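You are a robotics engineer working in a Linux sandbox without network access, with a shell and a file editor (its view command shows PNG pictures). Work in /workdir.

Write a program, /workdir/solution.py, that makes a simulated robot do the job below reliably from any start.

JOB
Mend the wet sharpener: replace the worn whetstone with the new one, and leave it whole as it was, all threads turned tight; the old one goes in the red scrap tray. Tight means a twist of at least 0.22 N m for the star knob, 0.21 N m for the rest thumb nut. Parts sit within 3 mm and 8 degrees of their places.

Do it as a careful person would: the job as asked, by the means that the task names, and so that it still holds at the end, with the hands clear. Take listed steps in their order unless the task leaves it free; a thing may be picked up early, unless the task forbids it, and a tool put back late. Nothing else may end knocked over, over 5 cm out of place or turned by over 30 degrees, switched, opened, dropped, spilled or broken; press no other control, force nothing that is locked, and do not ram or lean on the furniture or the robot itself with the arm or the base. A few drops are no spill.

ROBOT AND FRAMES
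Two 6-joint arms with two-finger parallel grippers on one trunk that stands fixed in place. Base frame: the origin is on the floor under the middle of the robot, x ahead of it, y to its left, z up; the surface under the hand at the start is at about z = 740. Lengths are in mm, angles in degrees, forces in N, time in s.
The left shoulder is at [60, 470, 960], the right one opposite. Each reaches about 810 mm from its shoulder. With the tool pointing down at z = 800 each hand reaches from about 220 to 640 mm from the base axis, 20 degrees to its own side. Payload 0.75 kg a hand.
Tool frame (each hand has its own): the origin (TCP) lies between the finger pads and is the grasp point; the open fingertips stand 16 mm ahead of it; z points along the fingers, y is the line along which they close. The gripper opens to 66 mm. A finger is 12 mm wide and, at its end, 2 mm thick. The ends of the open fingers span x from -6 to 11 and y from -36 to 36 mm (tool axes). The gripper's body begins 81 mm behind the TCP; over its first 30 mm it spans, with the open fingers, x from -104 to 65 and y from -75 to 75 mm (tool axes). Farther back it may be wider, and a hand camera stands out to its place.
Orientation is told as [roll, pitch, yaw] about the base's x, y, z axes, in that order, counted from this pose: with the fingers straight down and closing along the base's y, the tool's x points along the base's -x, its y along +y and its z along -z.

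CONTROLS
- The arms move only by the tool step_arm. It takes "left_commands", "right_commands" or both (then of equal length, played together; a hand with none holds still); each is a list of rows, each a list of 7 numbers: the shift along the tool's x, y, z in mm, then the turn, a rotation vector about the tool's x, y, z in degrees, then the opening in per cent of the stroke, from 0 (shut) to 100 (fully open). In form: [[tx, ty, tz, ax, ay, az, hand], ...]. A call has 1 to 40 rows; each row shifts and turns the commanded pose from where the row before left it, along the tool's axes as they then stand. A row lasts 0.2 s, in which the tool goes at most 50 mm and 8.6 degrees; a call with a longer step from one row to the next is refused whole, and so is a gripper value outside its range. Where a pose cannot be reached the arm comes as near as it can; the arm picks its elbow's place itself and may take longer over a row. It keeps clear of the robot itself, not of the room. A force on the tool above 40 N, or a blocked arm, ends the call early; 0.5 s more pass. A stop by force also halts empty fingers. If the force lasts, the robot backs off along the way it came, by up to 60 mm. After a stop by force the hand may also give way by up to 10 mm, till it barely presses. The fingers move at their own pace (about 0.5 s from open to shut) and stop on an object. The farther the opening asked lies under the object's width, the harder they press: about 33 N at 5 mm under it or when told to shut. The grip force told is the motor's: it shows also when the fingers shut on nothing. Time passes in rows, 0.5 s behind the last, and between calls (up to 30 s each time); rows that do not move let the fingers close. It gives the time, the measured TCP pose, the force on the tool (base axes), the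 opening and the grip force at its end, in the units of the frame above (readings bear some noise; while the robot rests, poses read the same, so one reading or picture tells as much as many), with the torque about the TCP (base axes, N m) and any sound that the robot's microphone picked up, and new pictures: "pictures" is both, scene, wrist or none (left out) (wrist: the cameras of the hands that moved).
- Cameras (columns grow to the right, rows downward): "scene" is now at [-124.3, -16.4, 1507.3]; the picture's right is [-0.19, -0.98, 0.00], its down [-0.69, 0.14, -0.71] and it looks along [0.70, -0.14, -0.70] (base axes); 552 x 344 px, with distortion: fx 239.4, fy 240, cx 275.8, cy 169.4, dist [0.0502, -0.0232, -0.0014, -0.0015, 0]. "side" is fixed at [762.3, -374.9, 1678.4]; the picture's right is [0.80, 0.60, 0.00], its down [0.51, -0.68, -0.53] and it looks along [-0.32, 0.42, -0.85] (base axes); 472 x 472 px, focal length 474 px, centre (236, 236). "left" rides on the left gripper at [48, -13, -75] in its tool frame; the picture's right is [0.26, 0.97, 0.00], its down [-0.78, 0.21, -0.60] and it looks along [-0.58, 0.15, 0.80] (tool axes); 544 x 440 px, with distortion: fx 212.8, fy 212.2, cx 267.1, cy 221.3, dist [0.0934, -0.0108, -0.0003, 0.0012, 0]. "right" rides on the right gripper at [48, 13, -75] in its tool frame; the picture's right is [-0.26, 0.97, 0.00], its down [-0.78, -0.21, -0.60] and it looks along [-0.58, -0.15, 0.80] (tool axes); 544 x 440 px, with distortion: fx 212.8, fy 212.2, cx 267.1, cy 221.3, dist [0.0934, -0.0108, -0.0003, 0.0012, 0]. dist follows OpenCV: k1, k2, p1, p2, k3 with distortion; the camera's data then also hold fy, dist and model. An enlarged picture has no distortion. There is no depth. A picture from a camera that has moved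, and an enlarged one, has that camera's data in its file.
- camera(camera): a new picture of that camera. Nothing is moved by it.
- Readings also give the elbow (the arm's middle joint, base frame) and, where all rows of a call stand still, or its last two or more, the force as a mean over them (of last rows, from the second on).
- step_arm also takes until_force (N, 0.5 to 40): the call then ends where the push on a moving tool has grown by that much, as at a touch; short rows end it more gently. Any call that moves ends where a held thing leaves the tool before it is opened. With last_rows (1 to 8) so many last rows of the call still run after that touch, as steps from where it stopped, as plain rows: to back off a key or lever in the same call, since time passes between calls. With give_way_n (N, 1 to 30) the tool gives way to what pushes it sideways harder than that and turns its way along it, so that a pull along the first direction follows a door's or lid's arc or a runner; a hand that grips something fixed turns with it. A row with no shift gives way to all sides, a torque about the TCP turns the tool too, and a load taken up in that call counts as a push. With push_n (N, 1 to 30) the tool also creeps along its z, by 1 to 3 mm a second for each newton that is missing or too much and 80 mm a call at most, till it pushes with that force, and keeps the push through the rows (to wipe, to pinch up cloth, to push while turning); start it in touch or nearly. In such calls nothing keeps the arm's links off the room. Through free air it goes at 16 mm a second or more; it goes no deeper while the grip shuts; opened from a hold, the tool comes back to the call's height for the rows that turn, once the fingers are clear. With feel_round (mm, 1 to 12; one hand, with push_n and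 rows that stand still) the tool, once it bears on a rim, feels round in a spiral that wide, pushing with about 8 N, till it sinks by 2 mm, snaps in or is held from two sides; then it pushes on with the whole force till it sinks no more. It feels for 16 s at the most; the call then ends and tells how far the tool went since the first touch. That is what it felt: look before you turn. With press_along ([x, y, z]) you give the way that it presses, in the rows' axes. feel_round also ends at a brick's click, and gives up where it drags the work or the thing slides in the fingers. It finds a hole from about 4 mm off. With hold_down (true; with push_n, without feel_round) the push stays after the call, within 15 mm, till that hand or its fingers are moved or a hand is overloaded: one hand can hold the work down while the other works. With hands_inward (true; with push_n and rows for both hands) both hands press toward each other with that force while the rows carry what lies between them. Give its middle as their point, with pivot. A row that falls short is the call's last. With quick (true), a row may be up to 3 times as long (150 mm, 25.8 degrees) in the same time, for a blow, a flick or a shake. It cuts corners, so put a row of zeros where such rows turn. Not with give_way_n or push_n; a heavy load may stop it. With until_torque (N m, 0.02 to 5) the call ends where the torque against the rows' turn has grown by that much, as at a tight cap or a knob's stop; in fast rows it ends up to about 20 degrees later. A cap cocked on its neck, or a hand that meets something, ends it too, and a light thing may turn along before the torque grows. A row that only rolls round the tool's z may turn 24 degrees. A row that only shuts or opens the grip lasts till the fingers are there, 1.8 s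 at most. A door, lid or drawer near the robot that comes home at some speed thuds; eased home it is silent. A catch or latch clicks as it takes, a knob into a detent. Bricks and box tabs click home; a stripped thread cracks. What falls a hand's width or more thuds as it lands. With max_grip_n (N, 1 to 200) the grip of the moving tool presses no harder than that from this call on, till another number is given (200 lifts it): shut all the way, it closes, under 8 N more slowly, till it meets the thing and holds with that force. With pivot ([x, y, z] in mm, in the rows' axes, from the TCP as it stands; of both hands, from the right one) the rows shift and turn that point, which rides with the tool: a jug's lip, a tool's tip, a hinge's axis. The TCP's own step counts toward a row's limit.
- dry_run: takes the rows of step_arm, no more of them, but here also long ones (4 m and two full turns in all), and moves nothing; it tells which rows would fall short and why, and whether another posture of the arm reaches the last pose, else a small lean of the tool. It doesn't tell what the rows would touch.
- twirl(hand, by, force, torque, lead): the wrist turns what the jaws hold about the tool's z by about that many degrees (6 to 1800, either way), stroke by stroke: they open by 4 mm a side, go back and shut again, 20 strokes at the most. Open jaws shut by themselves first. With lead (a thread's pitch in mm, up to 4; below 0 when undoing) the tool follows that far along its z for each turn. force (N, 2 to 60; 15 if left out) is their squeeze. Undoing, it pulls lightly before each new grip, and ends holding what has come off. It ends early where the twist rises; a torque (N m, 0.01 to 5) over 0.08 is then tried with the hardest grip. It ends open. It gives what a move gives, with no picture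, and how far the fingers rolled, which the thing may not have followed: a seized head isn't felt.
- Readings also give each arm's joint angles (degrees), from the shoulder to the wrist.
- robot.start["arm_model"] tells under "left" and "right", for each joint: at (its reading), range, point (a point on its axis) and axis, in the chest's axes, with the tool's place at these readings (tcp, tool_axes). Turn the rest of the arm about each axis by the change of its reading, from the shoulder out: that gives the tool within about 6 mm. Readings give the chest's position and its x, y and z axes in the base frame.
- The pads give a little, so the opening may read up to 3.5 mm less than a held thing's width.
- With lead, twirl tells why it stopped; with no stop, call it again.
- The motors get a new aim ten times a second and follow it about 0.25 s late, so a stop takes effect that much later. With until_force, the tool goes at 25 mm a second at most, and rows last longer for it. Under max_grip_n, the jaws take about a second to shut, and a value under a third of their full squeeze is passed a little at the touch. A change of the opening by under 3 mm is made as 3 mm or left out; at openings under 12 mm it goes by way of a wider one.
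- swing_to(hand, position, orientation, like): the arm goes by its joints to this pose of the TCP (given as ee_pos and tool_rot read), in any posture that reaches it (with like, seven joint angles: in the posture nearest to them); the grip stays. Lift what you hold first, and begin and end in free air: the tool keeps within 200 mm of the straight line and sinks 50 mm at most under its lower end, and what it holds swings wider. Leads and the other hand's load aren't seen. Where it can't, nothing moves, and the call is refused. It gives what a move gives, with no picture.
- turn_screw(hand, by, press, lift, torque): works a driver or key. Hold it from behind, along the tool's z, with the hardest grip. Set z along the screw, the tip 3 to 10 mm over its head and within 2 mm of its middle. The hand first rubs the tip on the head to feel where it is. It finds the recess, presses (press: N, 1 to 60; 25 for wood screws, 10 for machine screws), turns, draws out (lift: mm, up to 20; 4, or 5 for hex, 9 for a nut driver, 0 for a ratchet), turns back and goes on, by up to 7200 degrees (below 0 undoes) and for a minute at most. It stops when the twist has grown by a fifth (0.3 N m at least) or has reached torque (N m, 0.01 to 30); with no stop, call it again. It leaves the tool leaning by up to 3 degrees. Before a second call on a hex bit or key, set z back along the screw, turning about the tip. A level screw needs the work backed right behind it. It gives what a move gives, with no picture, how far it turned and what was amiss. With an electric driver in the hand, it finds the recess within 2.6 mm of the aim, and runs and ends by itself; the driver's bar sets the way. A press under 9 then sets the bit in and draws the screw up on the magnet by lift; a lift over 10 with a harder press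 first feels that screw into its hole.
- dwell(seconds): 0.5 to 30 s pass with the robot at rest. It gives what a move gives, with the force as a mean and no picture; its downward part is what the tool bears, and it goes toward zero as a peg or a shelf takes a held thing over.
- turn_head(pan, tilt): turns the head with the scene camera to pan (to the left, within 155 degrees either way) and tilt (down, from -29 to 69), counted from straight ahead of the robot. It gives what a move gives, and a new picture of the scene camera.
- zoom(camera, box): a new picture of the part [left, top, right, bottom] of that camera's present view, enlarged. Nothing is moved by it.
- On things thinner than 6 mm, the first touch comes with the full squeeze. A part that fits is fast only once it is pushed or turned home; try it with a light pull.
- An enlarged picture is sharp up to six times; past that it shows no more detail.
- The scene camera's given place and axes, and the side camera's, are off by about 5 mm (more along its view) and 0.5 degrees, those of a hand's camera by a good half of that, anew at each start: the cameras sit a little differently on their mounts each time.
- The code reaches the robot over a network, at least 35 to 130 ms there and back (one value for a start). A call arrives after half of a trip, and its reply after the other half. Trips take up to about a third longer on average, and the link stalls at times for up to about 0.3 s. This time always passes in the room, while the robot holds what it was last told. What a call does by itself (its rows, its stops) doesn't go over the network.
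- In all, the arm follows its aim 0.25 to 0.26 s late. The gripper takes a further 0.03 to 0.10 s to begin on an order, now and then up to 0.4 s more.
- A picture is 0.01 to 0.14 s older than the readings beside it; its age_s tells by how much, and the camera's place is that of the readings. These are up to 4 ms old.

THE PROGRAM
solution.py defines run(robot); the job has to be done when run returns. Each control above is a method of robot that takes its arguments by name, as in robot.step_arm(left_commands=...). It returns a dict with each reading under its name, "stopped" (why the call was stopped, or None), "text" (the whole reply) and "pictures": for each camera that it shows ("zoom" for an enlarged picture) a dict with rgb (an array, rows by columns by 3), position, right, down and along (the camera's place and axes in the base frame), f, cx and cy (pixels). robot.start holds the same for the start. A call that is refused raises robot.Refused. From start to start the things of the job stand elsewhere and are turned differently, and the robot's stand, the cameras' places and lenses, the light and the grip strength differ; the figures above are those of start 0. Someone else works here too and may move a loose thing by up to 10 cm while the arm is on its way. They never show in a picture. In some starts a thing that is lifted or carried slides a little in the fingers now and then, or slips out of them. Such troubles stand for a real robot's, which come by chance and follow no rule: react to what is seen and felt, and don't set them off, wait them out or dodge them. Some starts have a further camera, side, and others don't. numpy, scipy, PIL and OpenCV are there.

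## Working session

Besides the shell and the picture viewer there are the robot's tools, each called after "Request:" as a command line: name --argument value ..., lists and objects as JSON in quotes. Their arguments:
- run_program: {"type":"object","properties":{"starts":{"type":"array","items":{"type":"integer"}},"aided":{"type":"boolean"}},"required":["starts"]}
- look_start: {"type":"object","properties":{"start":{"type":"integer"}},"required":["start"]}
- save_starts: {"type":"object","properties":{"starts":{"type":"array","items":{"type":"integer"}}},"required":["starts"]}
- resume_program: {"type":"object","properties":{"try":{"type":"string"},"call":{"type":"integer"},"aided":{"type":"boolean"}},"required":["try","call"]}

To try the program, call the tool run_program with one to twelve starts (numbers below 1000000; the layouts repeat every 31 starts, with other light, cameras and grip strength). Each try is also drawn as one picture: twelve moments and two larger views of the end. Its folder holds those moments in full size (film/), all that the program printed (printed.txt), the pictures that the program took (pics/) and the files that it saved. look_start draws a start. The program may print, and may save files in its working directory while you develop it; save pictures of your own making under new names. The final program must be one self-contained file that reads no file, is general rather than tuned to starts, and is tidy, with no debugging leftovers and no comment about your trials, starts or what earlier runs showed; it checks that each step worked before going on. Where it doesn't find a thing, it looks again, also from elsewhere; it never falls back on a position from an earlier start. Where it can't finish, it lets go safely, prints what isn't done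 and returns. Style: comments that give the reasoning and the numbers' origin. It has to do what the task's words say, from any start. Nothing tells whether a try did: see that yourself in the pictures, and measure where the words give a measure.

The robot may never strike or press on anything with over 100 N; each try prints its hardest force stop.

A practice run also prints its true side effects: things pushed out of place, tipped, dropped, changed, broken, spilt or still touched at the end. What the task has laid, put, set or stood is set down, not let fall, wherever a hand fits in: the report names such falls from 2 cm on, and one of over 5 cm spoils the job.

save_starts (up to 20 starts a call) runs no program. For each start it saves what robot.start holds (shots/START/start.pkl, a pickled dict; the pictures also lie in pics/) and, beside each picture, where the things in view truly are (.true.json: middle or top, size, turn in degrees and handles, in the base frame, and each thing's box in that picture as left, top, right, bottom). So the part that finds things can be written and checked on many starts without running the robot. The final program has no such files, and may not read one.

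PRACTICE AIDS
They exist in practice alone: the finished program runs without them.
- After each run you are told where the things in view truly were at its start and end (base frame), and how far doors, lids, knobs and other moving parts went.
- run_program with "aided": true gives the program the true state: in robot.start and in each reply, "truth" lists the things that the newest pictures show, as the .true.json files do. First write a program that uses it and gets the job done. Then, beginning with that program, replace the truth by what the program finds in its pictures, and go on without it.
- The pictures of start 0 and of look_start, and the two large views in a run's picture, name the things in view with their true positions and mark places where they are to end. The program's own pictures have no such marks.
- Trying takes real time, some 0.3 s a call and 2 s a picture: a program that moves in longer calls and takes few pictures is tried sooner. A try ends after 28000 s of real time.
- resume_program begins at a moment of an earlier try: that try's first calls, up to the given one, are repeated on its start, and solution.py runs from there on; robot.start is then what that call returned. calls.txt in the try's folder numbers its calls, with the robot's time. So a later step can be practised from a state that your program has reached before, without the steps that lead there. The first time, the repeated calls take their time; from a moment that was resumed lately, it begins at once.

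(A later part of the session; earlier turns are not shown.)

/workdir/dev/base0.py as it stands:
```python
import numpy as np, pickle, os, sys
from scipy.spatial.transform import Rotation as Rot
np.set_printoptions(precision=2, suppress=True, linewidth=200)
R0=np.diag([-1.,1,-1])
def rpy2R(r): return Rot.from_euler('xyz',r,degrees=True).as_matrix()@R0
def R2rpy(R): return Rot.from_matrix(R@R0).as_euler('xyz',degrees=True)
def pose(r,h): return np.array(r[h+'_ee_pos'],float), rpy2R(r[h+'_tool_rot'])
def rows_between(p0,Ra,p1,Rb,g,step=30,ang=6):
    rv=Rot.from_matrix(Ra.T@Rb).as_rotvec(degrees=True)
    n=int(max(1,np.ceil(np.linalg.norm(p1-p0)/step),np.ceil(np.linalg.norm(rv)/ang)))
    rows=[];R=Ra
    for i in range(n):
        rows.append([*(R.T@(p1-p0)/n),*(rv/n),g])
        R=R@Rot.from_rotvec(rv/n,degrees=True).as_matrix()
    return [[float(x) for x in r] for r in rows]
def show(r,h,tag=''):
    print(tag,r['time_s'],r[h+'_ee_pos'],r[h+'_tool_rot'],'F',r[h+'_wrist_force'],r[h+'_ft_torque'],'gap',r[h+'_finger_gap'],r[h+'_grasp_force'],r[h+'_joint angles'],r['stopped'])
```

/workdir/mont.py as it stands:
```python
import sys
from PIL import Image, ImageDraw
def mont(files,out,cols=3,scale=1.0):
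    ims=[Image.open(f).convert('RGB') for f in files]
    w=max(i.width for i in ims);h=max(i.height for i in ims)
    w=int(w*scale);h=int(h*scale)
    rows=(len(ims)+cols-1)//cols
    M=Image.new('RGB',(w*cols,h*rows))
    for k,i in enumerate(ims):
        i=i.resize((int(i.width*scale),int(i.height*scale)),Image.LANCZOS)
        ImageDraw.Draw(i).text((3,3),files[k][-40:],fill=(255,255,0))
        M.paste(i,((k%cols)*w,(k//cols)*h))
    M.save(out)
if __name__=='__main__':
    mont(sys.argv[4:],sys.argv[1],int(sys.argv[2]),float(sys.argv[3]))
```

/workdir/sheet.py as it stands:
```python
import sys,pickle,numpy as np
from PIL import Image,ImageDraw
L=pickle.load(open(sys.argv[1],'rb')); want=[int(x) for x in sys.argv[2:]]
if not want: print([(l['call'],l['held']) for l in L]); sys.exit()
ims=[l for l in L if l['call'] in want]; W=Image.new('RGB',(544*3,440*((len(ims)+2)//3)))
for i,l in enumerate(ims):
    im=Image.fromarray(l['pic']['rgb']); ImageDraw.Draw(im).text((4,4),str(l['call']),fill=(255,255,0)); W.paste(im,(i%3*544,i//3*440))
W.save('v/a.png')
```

```bash
cd /workdir; cat runs/020*/printed.txt | cut -c1-200 | head -36;  python sheet.py runs/020_start0/log.pkl
```

```text
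  look 194 0.9 941 innov [ 0.29 -0.48 -0.07  0.07  0.11  0.02] left [ 0.2  -0.2   0.02  0.04  0.07  0.01]
  approach [-0.5 -0.5  0.8] [-0.55 -0.54  0.76  0.29  0.22  0.4 ]
  look 197 0.91 920 innov [ 0.29 -0.08 -0.15  0.04  0.09  0.01] left [ 0.16 -0.07  0.02  0.02  0.06  0.  ]
  TEXT 198  F [3.5, -6.0, 1.1] [0.02, -0.01, 0.01] gap 32.4 32.9 tool [  0.72   0.47 146.96  -0.48  -0.29  -0.39]
  rise 2 [ 0.53 -0.65 -2.28 -0.23 -0.18 -0.02] [0.0, -0.3, -1.6] 32.4
  look 201 0.93 736 innov [ 0.46 -0.18  0.53  0.05  0.11  0.03] left [ 0.33 -0.13  0.18  0.05  0.11  0.01]
  TRUE star knob [  0.   1. 165.] 34.0 0 [155. 176.]
  look 204 0.95 95 innov [-0.39 -0.97  0.5   0.58  0.35  0.03] left [ 0.34 -1.1   0.51  0.49  0.3   0.08]
  approach [-1.  -2.1  0.8] [ 0.3 -2.8  0.6] [ 0.63 -0.13  0.75  0.08 -0.06 -0.27]
  TEXT 209  F [-2.8, 1.9, 6.4] [-0.13, 0.04, -0.02] gap 32.4 33.1 tool [ 50.89 373.71  21.05  -0.48  -0.33  -0.05]
  look 212 0.57 92 innov [-2.01  1.8  -3.56 -0.24 -1.02 -0.32] left [-1.66  0.94 -2.48 -0.37 -1.04 -0.16]
  TRUE star knob [ 50. 374.  10.] 34.0 0 [ 0. 21.]
  look 215 0.93 960 innov [-0.29 -0.5   1.08 -0.06  0.03  0.09] left [ 0.02 -0.18  0.14  0.02  0.03  0.05]
  look 218 0.92 941 innov [ 0.39 -0.24  0.22 -0.02  0.07  0.03] left [ 0.21 -0.1   0.08  0.    0.07  0.02]
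  approach [-0.1 -0.6  1.2] [-0.11 -0.57  1.22  0.08  0.06  0.06]
  look 221 0.94 952 innov [ 0.15 -0.3  -0.21  0.11  0.09 -0.  ] left [ 0.12 -0.16  0.01  0.06  0.05  0.  ]
  TEXT 222  F [-2.2, 1.7, 1.6] [0.02, -0.05, 0.04] gap 25.1 33.4 tool [ -0.24   0.58 125.32   0.08   0.18  -0.17]
  rise 2 [ 0.79 -1.85  1.46 -0.66 -0.55  0.05] [0.4, -1.1, -2.9] 25.1
  look 225 0.9 674 innov [ 0.14 -0.52  0.29  0.08 -0.02  0.12] left [ 0.06 -0.3   0.04  0.07  0.    0.07]
  TRUE stone flange [ -1.   3. 153.] -91.0 1 [146. 161.]
  look 228 0.85 87 innov [-2.89  3.49  0.08 -0.13 -0.36  0.85] left [-1.82  1.09 -0.14 -0.22 -0.33  0.8 ]
  approach [ 1.7 -2.9  1.7] [1.9 0.3 1.8] [ 1.86  0.27  1.82 -0.19 -0.39  0.11]
  TEXT 232  F [-3.2, 0.8, 2.4] [0.02, -0.01, 0.03] gap 25.1 32.8 tool [139.   359.99  21.9    0.26   0.26  -0.2 ]
  look 235 0.4 50 innov [-2.43 -1.07 -2.36 -0.26 -1.27  0.84] left [-2.43 -1.07 -2.36 -0.26 -1.27  0.84]
  TRUE stone flange [140. 358.   7.] -95.0 0 [ 0. 14.]
  look 238 0.87 848 innov [-0.83 -2.1  -0.58  0.24  0.05  0.07] left [-0.01 -0.72 -0.16  0.16  0.    0.09]
SAVED stone 240
[-22.68 -38.98 111.  ] 587.21
  look 242 0.91 768 innov [-0.96 -0.42 -0.81 -0.16 -0.08 -0.2 ] left [-0.19  0.11 -0.1  -0.04 -0.08 -0.1 ]
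  approach [ 0.8 -0.7  1.9] [ 0.7 -1.7 -5.9] [ 1.8 -1.3 -2.9] [ 0.5 -2.7 -8.9] [ 0.18  0.33  2.1   0.17  0.05 -0.04]
  look 249 0.89 736 innov [ 1.51  1.06  0.3  -0.16  0.36 -0.02] left [ 0.5   0.43  0.15 -0.11  0.21  0.03]
  TEXT 250  F [2.0, 2.9, 5.5] [-0.18, 0.18, 0.01] gap 38.9 33.2 tool [-21.94 -38.64 108.57  -0.03   0.3  -33.84]
  STOPPED 251 stopped in row 9 (right hand): the held thing left the tool; the commanded pose is now the measured one
  rise 2 [ 0.34  1.76 -1.2  -0.36  0.36  0.07] [-3.4, -4.0, -0.4] 0.0
  look 253 0.95 166 innov [-1.16 -0.56 -0.    0.14 -0.08  0.05] left [-0.5  -0.66 -0.06  0.11 -0.09 -0.02]
  TRUE worn whetstone [ -7. -10.  99.] -91.0 6 [ 80. 118.]
[(194, None), (197, None), (201, 'knob'), (204, 'knob'), (212, None), (215, None), (218, None), (221, None), (225, 'flange'), (228, 'flange'), (235, None), (238, None), (242, None), (249, None), (253, 'worn'), (256, 'worn'), (259, 'worn'), (265, None), (269, None), (271, None), (273, None)]
```

```bash
cd /workdir; python sheet.py runs/020_start0/log.pkl 201 225 238 249 253 269; cp v/a.png v/b.png; python mont.py v/a.png 2 1 $(ls runs/020_start0/pics/*zoom.png | tail -2)
```

```text
(no output)
```

View /workdir/v/b.png

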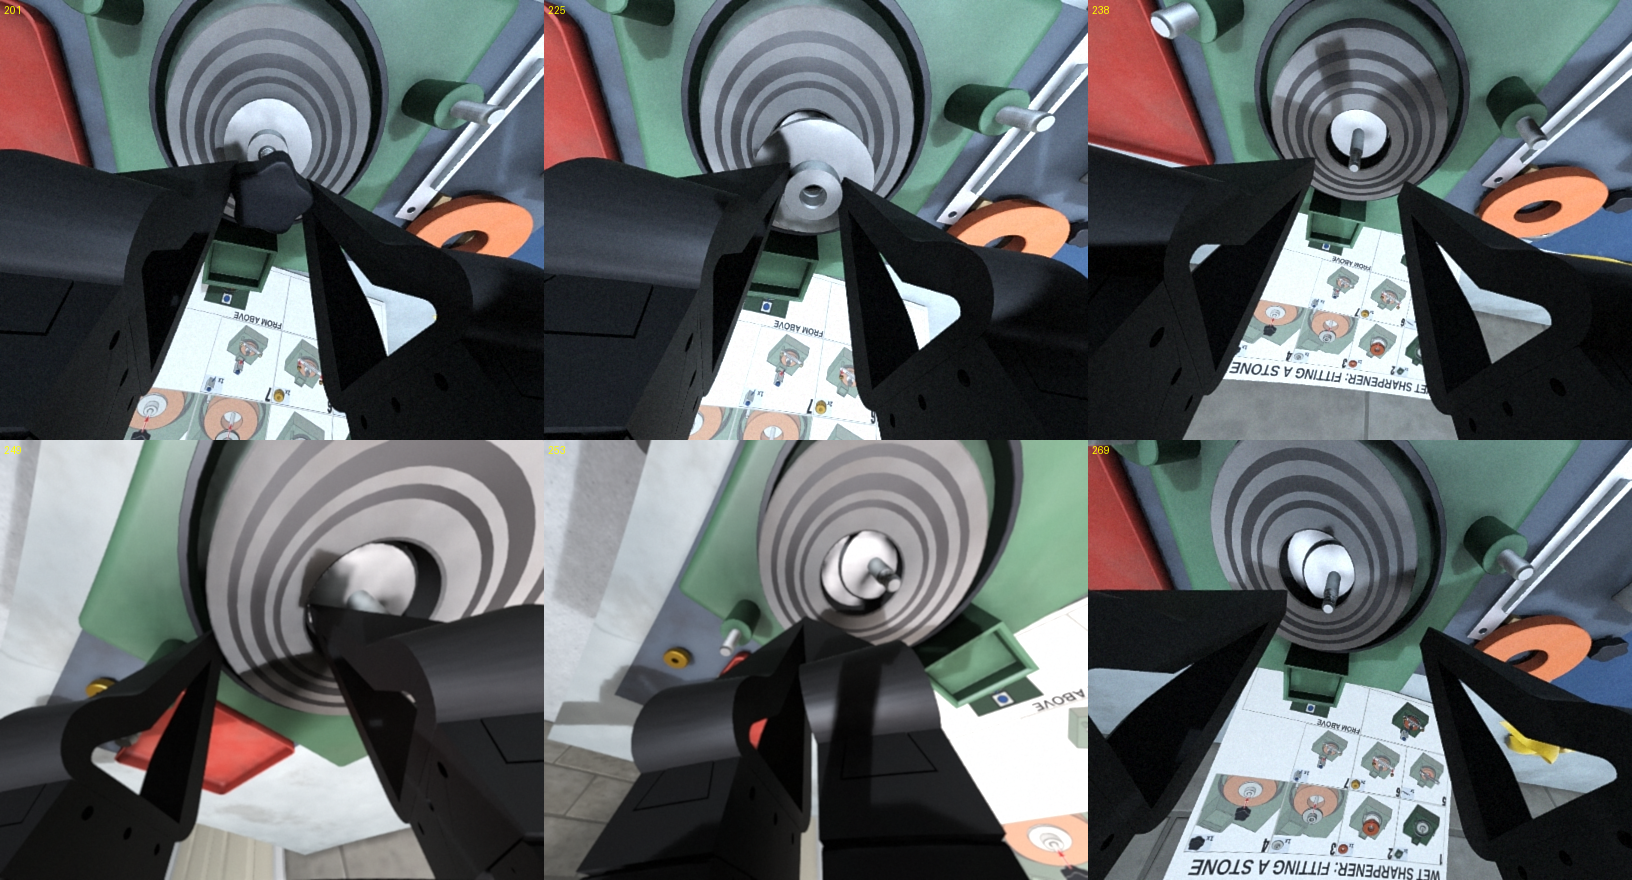

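View /workdir/v/a.png

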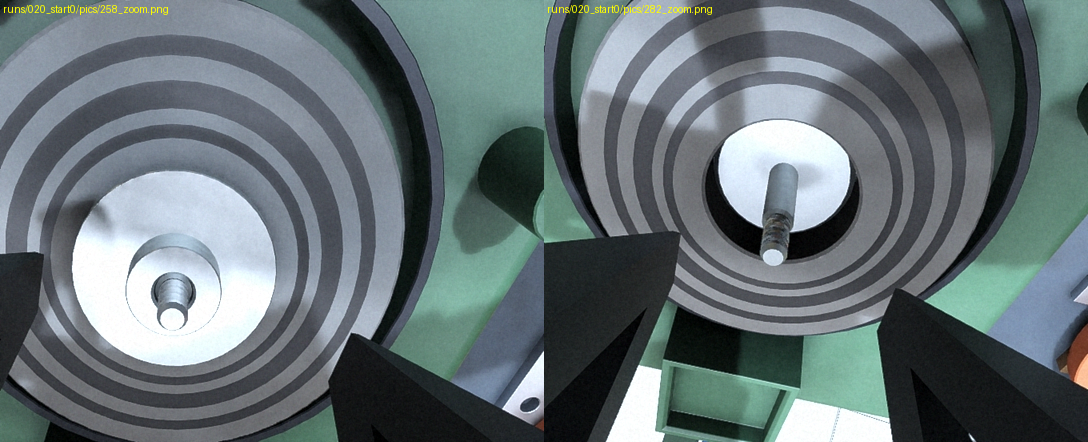

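```bash
cd /workdir; ls; ls dev runs v | head -150; cat mk.sh; wc -l dev/*.py
```

```text
dev
mk.sh
mont.py
pics
runs
sheet.py
shots
solution.py
start0
summ.py
v
dev:
D.pkl
F.pkl
F2.pkl
arm1.py
ba.py
base0.py
e1.py
e2.py
e3.py
e4.py
e5.py
e6.py
e7.py
e8.py
e9.py
fing0.py
fit0.pkl
fit1.pkl
kin.py
model0.py
state_knob.pkl
state_knob2.pkl
state_nut.pkl
state_nut10.pkl
state_nut11.pkl
state_nut2.pkl
state_nut3.pkl
state_nut4.pkl
state_nut5.pkl
state_nut6.pkl
state_nut7.pkl
state_nut8.pkl
state_nut9.pkl
state_rest.pkl
state_stone.pkl
state_stone2.pkl
state_stone3.pkl
t1.py
vis0.py
vis1.py

runs:
003_start0
004_start0
005_start0
006_start0
006_start4
006_start7
007_start0
008_start0
009_start0
010_start0
011_start0
012_start0
012_start5
013_start0
014_start0
015_start0
016_start0
017_start0
018_start0
019_start0
020_start0

v:
a.png
b.png
#!/bin/bash
cat dev/base0.py dev/kin.py dev/vis0.py dev/vis1.py dev/arm1.py "$@" > solution.py
  225 dev/arm1.py
   53 dev/ba.py
   17 dev/base0.py
   24 dev/e1.py
   23 dev/e2.py
    8 dev/e3.py
   21 dev/e4.py
   21 dev/e5.py
   24 dev/e6.py
   20 dev/e7.py
   10 dev/e8.py
   14 dev/e9.py
   11 dev/fing0.py
   37 dev/kin.py
   24 dev/model0.py
   20 dev/t1.py
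   37 dev/vis0.py
  181 dev/vis1.py
  770 total
```

```bash
cd /workdir; cat dev/base0.py dev/kin.py dev/vis0.py dev/vis1.py
```

```text
import numpy as np, pickle, os, sys
from scipy.spatial.transform import Rotation as Rot
np.set_printoptions(precision=2, suppress=True, linewidth=200)
R0=np.diag([-1.,1,-1])
def rpy2R(r): return Rot.from_euler('xyz',r,degrees=True).as_matrix()@R0
def R2rpy(R): return Rot.from_matrix(R@R0).as_euler('xyz',degrees=True)
def pose(r,h): return np.array(r[h+'_ee_pos'],float), rpy2R(r[h+'_tool_rot'])
def rows_between(p0,Ra,p1,Rb,g,step=30,ang=6):
    rv=Rot.from_matrix(Ra.T@Rb).as_rotvec(degrees=True)
    n=int(max(1,np.ceil(np.linalg.norm(p1-p0)/step),np.ceil(np.linalg.norm(rv)/ang)))
    rows=[];R=Ra
    for i in range(n):
        rows.append([*(R.T@(p1-p0)/n),*(rv/n),g])
        R=R@Rot.from_rotvec(rv/n,degrees=True).as_matrix()
    return [[float(x) for x in r] for r in rows]
def show(r,h,tag=''):
    print(tag,r['time_s'],r[h+'_ee_pos'],r[h+'_tool_rot'],'F',r[h+'_wrist_force'],r[h+'_ft_torque'],'gap',r[h+'_finger_gap'],r[h+'_grasp_force'],r[h+'_joint angles'],r['stopped'])
SIDE={'left':1,'right':-1}
def Rx(a):
    c,s=np.cos(np.radians(a)),np.sin(np.radians(a)); return np.array([[1,0,0],[0,c,-s],[0,s,c]])
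def Ry(a):
    c,s=np.cos(np.radians(a)),np.sin(np.radians(a)); return np.array([[c,0,s],[0,1,0],[-s,0,c]])
def Rz(a):
    c,s=np.cos(np.radians(a)),np.sin(np.radians(a)); return np.array([[c,-s,0],[s,c,0],[0,0,1]])
CT=Ry(-90)@R0
L1=np.hypot(59.55,300);A1=np.degrees(np.arctan2(59.55,300));L2=300.;L3=199.74
def fk(h,q):
    s=SIDE[h]
    R=Rz(-s*q[0])@Ry(q[1]); p=np.array([60,470*s,960.])+R@[59.55,0,300]
    R=R@Ry(q[2]-90); p=p+R[:,0]*L2
    R=R@Rx(-s*q[3])@Ry(q[4])@Rx(-s*q[5])
    return p+R[:,0]*L3, R@CT
def ik(h,p,R,q6=50):
    s=SIDE[h]
    w=p-R[:,2]*L3-[60,470*s,960]
    q0=-s*np.degrees(np.arctan2(w[1],w[0])); r=np.hypot(w[0],w[1]); d=np.hypot(r,w[2])
    c=(d*d-L1**2-L2**2)/(2*L1*L2)
    bend=np.arccos(np.clip(c,-1,1))
    el=np.arctan2(w[2],r)+np.arctan2(L2*np.sin(bend),L1+L2*np.cos(bend))
    q1=90-np.degrees(el)-A1; q2=np.degrees(bend)+A1
    M=(Rz(-s*q0)@Ry(q1+q2-90)).T@R@CT.T
    q4=np.degrees(np.arccos(np.clip(M[0,0],-1,1)))
    q3=-s*np.degrees(np.arctan2(M[1,0],-M[2,0]))
    q5=-s*np.degrees(np.arctan2(M[0,1],M[0,2]))
    q5=(q5-q6+180)%360-180+q6
    return np.array([q0,q1,q2,q3,q4,q5])
def qread(r,h): return np.array(r[h+'_joint angles'])[[0,1,3,4,5,6]]
def jac(h,q):
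    p,R=fk(h,q); J=[]
    for j in range(6):
        p2,R2=fk(h,q+np.eye(6)[j]*1e-3); J.append(np.r_[p2-p,Rot.from_matrix(R2@R.T).as_rotvec(degrees=True)]/1e-3)
    return np.array(J).T
def torques(r,h,q):
    J=jac(h,q); return np.degrees(J[:3].T@r[h+'_wrist_force'])/1000+J[3:].T@r[h+'_ft_torque']
import cv2
def unit(v):
    v=np.asarray(v,float); return v/np.maximum(np.linalg.norm(v,axis=-1,keepdims=True),1e-9)
def frame(R=None,p=(0,0,0)):
    T=np.eye(4)
    if R is not None: T[:3,:3]=R
    T[:3,3]=p; return T
def inv(T): return frame(T[:3,:3].T,-T[:3,:3].T@T[:3,3])
def apply(T,P): return np.asarray(P,float)@T[:3,:3].T+T[:3,3]
def turn(v): return Rot.from_rotvec(v,degrees=True).as_matrix()
class View:
    def __init__(s,pic):
        s.rgb=np.ascontiguousarray(pic['rgb']); s.h,s.w=s.rgb.shape[:2]
        s.f=np.array([pic['f'],pic.get('fy',pic['f'])]); s.c=np.array([pic['cx'],pic['cy']])-OFF
        s.dist=np.array(pic.get('dist',np.zeros(5)),float)
        U,_,V=np.linalg.svd(np.array([pic['right'],pic['down'],pic['along']]).T)
        s.T=frame(U@V,pic['position']); s.told=s.T.copy()
        s.lab=cv2.cvtColor(cv2.GaussianBlur(s.rgb.astype(np.float32)/255,(0,0),0.7),cv2.COLOR_RGB2Lab)
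    def project(s,P):
        C=(np.asarray(P,float)-s.T[:3,3])@s.T[:3,:3]
        z=np.maximum(C[...,2],1e-3); x=C[...,0]/z; y=C[...,1]/z
        r2=np.minimum(x*x+y*y,4.0); k1,k2,p1,p2,k3=s.dist
        g=1+r2*(k1+r2*(k2+r2*k3))
        xd=x*g+2*p1*x*y+p2*(r2+2*x*x); yd=y*g+p1*(r2+2*y*y)+2*p2*x*y
        return np.stack([xd,yd],-1)*s.f+s.c
    def rays(s,uv):
        K=np.array([[s.f[0],0,s.c[0]],[0,s.f[1],s.c[1]],[0,0,1]])
        uv=np.asarray(uv,float)
        n=cv2.undistortPointsIter(uv.reshape(-1,1,2),K,s.dist,None,None,(cv2.TERM_CRITERIA_COUNT,20,0)).reshape(uv.shape)
        return unit(np.concatenate([n,np.ones(n.shape[:-1]+(1,))],-1))@s.T[:3,:3].T
    def on_plane(s,uv,z):
        d=s.rays(uv); return s.T[:3,3]+d*((z-s.T[2,3])/d[...,2])[...,None]
OFF=0.5
import json
from PIL import Image
def loadpic(f):
    d=json.load(open(f[:-4]+'.json')); d['rgb']=np.array(Image.open(f).convert('RGB')); return d
EX,EY,EZ=np.eye(3)
ANY=(0,0,0); GREEN=(0,-1,0); DARK=(-1,0,0); BRIGHT=(1,0,0); ORANGE=(0.1,.7,.7); BRASS=(.3,0,.95); RED=(0,.9,.45); BLUE=(0,0,-1); BLACK=(-.7,.7,0)
def strip(P,T,O,tone,keep=None):
    P=np.asarray(P,float); out=np.hstack([P,np.broadcast_to(T,P.shape),np.broadcast_to(O,P.shape),np.broadcast_to(tone,P.shape)])
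    return out if keep is None else out[keep]
def line(a,b,O,tone,step):
    a,b=np.asarray(a,float),np.asarray(b,float); n=max(1,int(np.linalg.norm(b-a)/step)) if step>0 else int(-step)
    t=(np.arange(n)+.5)/n
    return strip(a+t[:,None]*(b-a),unit(b-a),O,tone)
def around(r,step):
    n=max(12,int(2*np.pi*r/step)) if step>0 else int(-step*3)
    a=(np.arange(n)+.5)*2*np.pi/n
    return np.stack([np.cos(a),np.sin(a),0*a],1),np.stack([-np.sin(a),np.cos(a),0*a],1)
def slab(o,d,lo,hi):
    d=np.where(np.abs(d)<1e-9,1e-9,d); a,b=(lo-o)/d,(hi-o)/d
    return np.minimum(a,b),np.maximum(a,b)
def tube(o,d,r):
    A=d[:,0]**2+d[:,1]**2+1e-12; B=(d[:,:2]@o[:2])/A; D=B*B-(o[:2]@o[:2]-r*r)/A
    w=np.sqrt(np.maximum(D,0)); miss=D<=0
    return np.where(miss,9.,-B-w),np.where(miss,-9.,-B+w)
class Round:
    def __init__(s,r,z0,z1,at=(0,0),bore=0,tone=ANY,show='top side',inner=None):
        s.r,s.z0,s.z1,s.bore,s.tone,s.show=r,z0,z1,bore,np.array(tone,float),show.split(); s.at=np.array([*at,0.])
        s.inner=s.tone if inner is None else np.array(inner,float)
    def edges(s,eye,step):
        e=eye-s.at; out=[]
        for name,r,z,sg in (('top',s.r,s.z1,1),('foot',s.r,s.z0,1),('bore',s.bore,s.z1,-1),('floor',s.bore,s.z0,-1)):
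            if name in s.show or (name=='top' and 'far' in s.show):
                N,T=around(r,step); facing=sg*(N@e-r)>0
                tone=s.tone if sg>0 else s.inner
                if z==s.z1:
                    keep=~facing if name=='top' and 'far' in s.show else None
                    out.append(strip(s.at+r*N+z*EZ,T,sg*N,np.where(facing[:,None],0,tone),keep))
                else: out.append(strip(s.at+r*N+z*EZ,T,-EZ,tone,facing))
        d=np.hypot(e[0],e[1])
        if 'side' in s.show and d>1.3*s.r:
            for sg in (-1,1):
                a=np.arctan2(e[1],e[0])+sg*np.arccos(s.r/d); N=np.array([np.cos(a),np.sin(a),0])
                out.append(line(s.at+s.r*N+(s.z0+.5)*EZ,s.at+s.r*N+(s.z1-.5)*EZ,N,s.tone,step))
        return out
    def hides(s,o,d,grow):
        o=o-s.at
        a,b=slab(o[2],d[:,2],s.z0-grow,s.z1+grow); c,e=tube(o,d,s.r+grow)
        a,b=np.maximum(np.maximum(a,c),0),np.minimum(np.minimum(b,e),1)
        if not s.bore: return a<b
        c,e=tube(o,d,s.bore-grow)
        return (a<b)&~((c<=a)&(b<=e))
class Mark:
    def __init__(s,r,z,tone,at=(0,0)): s.r,s.at,s.tone=r,np.array([*at,z]),tone
    def edges(s,eye,step):
        N,T=around(s.r,step); return [strip(s.at+s.r*N,T,N,s.tone)]
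    def hides(s,o,d,grow): return np.zeros(len(d),bool)
class Block:
    def __init__(s,x,y,z,soft=0,tone=ANY,show='top side crease'):
        s.lo,s.hi=np.array([x,y,z],float).T; s.soft,s.tone,s.show=soft,tone,show.split()
    def edges(s,eye,step):
        out=[]; lo,hi=s.lo+s.soft,s.hi-s.soft; E=np.eye(3)
        for k in range(3):
            i,j=(k+1)%3,(k+2)%3
            for si in (-1,1):
                for sj in (-1,1):
                    a=lo.copy(); a[i]=hi[i] if si>0 else lo[i]; a[j]=hi[j] if sj>0 else lo[j]
                    if ('side' if k==2 else 'top' if a[2]==hi[2] else 'foot') not in s.show: continue
                    b=a.copy(); b[k]=hi[k]
                    u,v=si*(eye-a)[i],sj*(eye-a)[j]; d=np.hypot(u,v)
                    if u>s.soft and v>s.soft:
                        if 'crease' in s.show:
                            N=(si*E[i]+sj*E[j])/2**.5; out.append(line(a+s.soft*N,b+s.soft*N,si*E[i],ANY,step))
                        continue
                    for sg in (-1,1):
                        t=np.arctan2(v,u)+sg*np.arccos(min(1,s.soft/d))
                        if np.cos(t)>0 and np.sin(t)>0:
                            N=np.cos(t)*si*E[i]+np.sin(t)*sj*E[j]; out.append(line(a+s.soft*N,b+s.soft*N,N,s.tone,step))
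        return out
    def hides(s,o,d,grow):
        m=.42*s.soft-grow
        a,b=slab(o,d,s.lo+m,s.hi-m)
        return np.maximum(a.max(1),0)<np.minimum(b.min(1),1)
from scipy.spatial import ConvexHull
class Hull:
    def __init__(s,points,lines=(),tone=DARK):
        s.points=np.array(points,float); s.planes=ConvexHull(s.points).equations; s.lines,s.tone=lines,tone
    def edges(s,eye,step):
        out=[]
        for a,b in s.lines:
            N=unit(np.cross(np.subtract(b,a),eye-a)); N=N*np.sign(N@(a-s.points.mean(0)))
            out.append(line(a,b,N,s.tone,step))
        return out
    def hides(s,o,d,grow):
        h=s.planes[:,:3]@o+s.planes[:,3]-grow; k=d@s.planes[:,:3].T
        t=-h/np.where(np.abs(k)<1e-9,1e-9,k)
        return np.where(k<0,t,0).max(1)<np.where(k>=0,t,1).min(1)
class Body:
    def __init__(s,shapes,T=None): s.shapes=shapes; s.T=np.eye(4) if T is None else T
def hidden(eye,P,bodies,grow,short):
    d=P-eye; d=d-short*unit(d); hid=np.zeros(len(P),bool)
    for b in bodies:
        o=apply(inv(b.T),eye); dl=d@b.T[:3,:3]
        for sh in b.shapes: hid|=sh.hides(o,dl,grow)
    return hid
def outline(view,bodies,others=(),spacing=4.0,margin=1.0):
    eye=view.T[:3,3]; rows=[np.zeros((0,12))]
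    for b in bodies:
        e=apply(inv(b.T),eye); R=b.T[:3,:3]
        for sh in b.shapes:
            mid=sh.points.mean(0) if isinstance(sh,Hull) else (sh.lo+sh.hi)/2 if isinstance(sh,Block) else sh.at+getattr(sh,'z1',0)*EZ
            step=spacing*np.linalg.norm(e-mid)/view.f[0]
            for E in sh.edges(e,step): rows.append(np.hstack([apply(b.T,E[:,:3]),E[:,3:6]@R.T,E[:,6:9]@R.T,E[:,9:]]))
    E=np.vstack(rows); uv=view.project(E[:,:3]); C=(E[:,:3]-eye)@view.T[:3,:3]
    ok=(C[:,2]>.45*np.linalg.norm(C,axis=1))&(uv>3).all(1)&(uv[:,0]<view.w-4)&(uv[:,1]<view.h-4)
    E,uv=E[ok],uv[ok]
    ok=~hidden(eye,E[:,:3],bodies,-.25,.3)&~hidden(eye,E[:,:3],others,margin,8*margin)
    E,uv=E[ok],uv[ok]
    t=unit(view.project(E[:,:3]+.1*E[:,3:6])-uv); n=np.stack([t[:,1],-t[:,0]],1)
    n*=np.where(((view.project(E[:,:3]+.1*E[:,6:9])-uv)*n).sum(1)<0,-1,1)[:,None]
    return E[:,:3],uv,n,E[:,9:]
def contrast(view,uv,n,tone,reach):
    k=np.arange(-reach-2,reach+2.01,.5); t=np.stack([-n[:,1],n[:,0]],1); prof=0
    for side in (-1.2,0,1.2):
        m=(uv[:,None]+k[None,:,None]*n[:,None]+side*t[:,None]).astype(np.float32)
        prof=prof+cv2.remap(view.lab,m[...,0],m[...,1],cv2.INTER_LINEAR,borderMode=cv2.BORDER_REPLICATE)/3
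    g=prof[:,:-4]-prof[:,4:]
    size=np.linalg.norm(g,axis=2); along=(g*tone[:,None]).sum(2)
    return k[2:-2],np.where(tone.any(1)[:,None],np.maximum(along,0),size)
def peaks(k,S,floor=2.5,most=4):
    a,b,c=S[:,:-2],S[:,1:-1],S[:,2:]
    height=np.where((b>a)&(b>=c)&(b>floor),b,0)
    at=k[1:-1]+.25*(a-c)/np.minimum(a-2*b+c,-1e-6)
    best=np.argsort(-height,1)[:,:most]
    height=np.take_along_axis(height,best,1)
    return np.where(height>0,np.take_along_axis(at,best,1),0),height/(height+6)
def sway(view,P,n,pivot):
    uv=view.project(P)
    G=np.stack([((view.project(P+.01*e)-uv)*n).sum(1)/.01 for e in np.eye(3)],1)
    return np.hstack([G,np.radians(np.cross(P-pivot,G))])
def shifted(T,x,pivot):
    R=turn(x[3:]); return frame(R,pivot+x[:3]-R@pivot)@T
def settle(J,at,weight,sigmas,H0,g0):
    x=np.zeros(J.shape[1])
    for sigma in sigmas:
        r=at-(J@x)[:,None]; w=weight*np.exp(-.5*(r/sigma)**2)
        w=w/(w.sum(1,keepdims=True)+.15)/(4*sigma**2)
        H=(J.T*w.sum(1))@J+H0
        x=np.linalg.solve(H,J.T@(w*at).sum(1)+g0)
    r=at-(J@x)[:,None]
    return x,H,((np.abs(r)<1.2)&(weight>.3)).any(1)
def offset(T,T0,pivot_local=(0,0,0)):
    return np.r_[apply(T,pivot_local)-apply(T0,pivot_local),Rot.from_matrix(T[:3,:3]@T0[:3,:3].T).as_rotvec(degrees=True)]
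def fit_camera(view,bodies,riders,spread,reaches=(8,4,3)):
    """riders: function of the camera pose giving the bodies that ride with it."""
    T0=view.T.copy(); H0=np.diag(1/np.square(spread))
    for reach in reaches:
        P,uv,n,tone=outline(view,bodies,riders(view.T))
        if len(P)<10: return 0,0,H0
        at,w=peaks(*contrast(view,uv,n,tone,reach)); piv=view.T[:3,3].copy()
        x,H,hit=settle(-sway(view,P,n,piv),at,w,np.geomspace(reach/2,.7,7),H0,-H0@offset(view.T,T0))
        view.T=shifted(view.T,x,piv)
    return hit.mean(),hit.sum(),H
def gradients(view,blur):
    L=cv2.GaussianBlur(view.lab,(0,0),blur)
    return cv2.Sobel(L,-1,1,0)/8*2.5*blur,cv2.Sobel(L,-1,0,1)/8*2.5*blur
def score(view,grad,uv,n,tone):
    m=uv.astype(np.float32); gx,gy=(cv2.remap(g,m[...,0],m[...,1],cv2.INTER_LINEAR) for g in grad)
    g=-(gx*n[...,:1]+gy*n[...,1:]); cross=np.linalg.norm(gx*n[...,1:]-gy*n[...,:1],axis=-1)
    s=np.where(tone.any(1),np.maximum((g*tone).sum(-1),0),.5*np.linalg.norm(g,axis=-1))
    s=np.maximum(s-cross,0)
    return (s/(s+8)).mean(-1)
def search_camera(view,bodies,riders,span,step):
    P,uv,n,tone=outline(view,bodies,riders(view.T),spacing=8)
    grad=gradients(view,max(1,np.radians(step)*view.f[0]*.6)); g=np.arange(-span,span+.01,step)
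    V=np.array([(a,b,c) for a in g for b in g for c in g[np.abs(g)<=.6*span][::2]])
    Rs=turn(V@view.T[:3,:3].T); eye=view.T[:3,3]
    S=score(view,grad,view.project(np.einsum('kji,nj->kni',Rs,P-eye)+eye),n,tone)
    view.T[:3,:3]=Rs[S.argmax()]@view.T[:3,:3]
    return S.max()
def draw(view,bodies,others=(),zoom=2,col=(255,0,255),im=None):
    if im is None: im=cv2.resize(view.rgb,None,fx=zoom,fy=zoom,interpolation=cv2.INTER_CUBIC)
    P,uv,n,tone=outline(view,bodies,others,spacing=3)
    for u,t in zip(uv,tone):
        q=np.round((u+.5)*zoom-.5).astype(int); im[max(q[1],0):q[1]+2,max(q[0],0):q[0]+2]=col if t.any() else (0,255,255)
    return im
```

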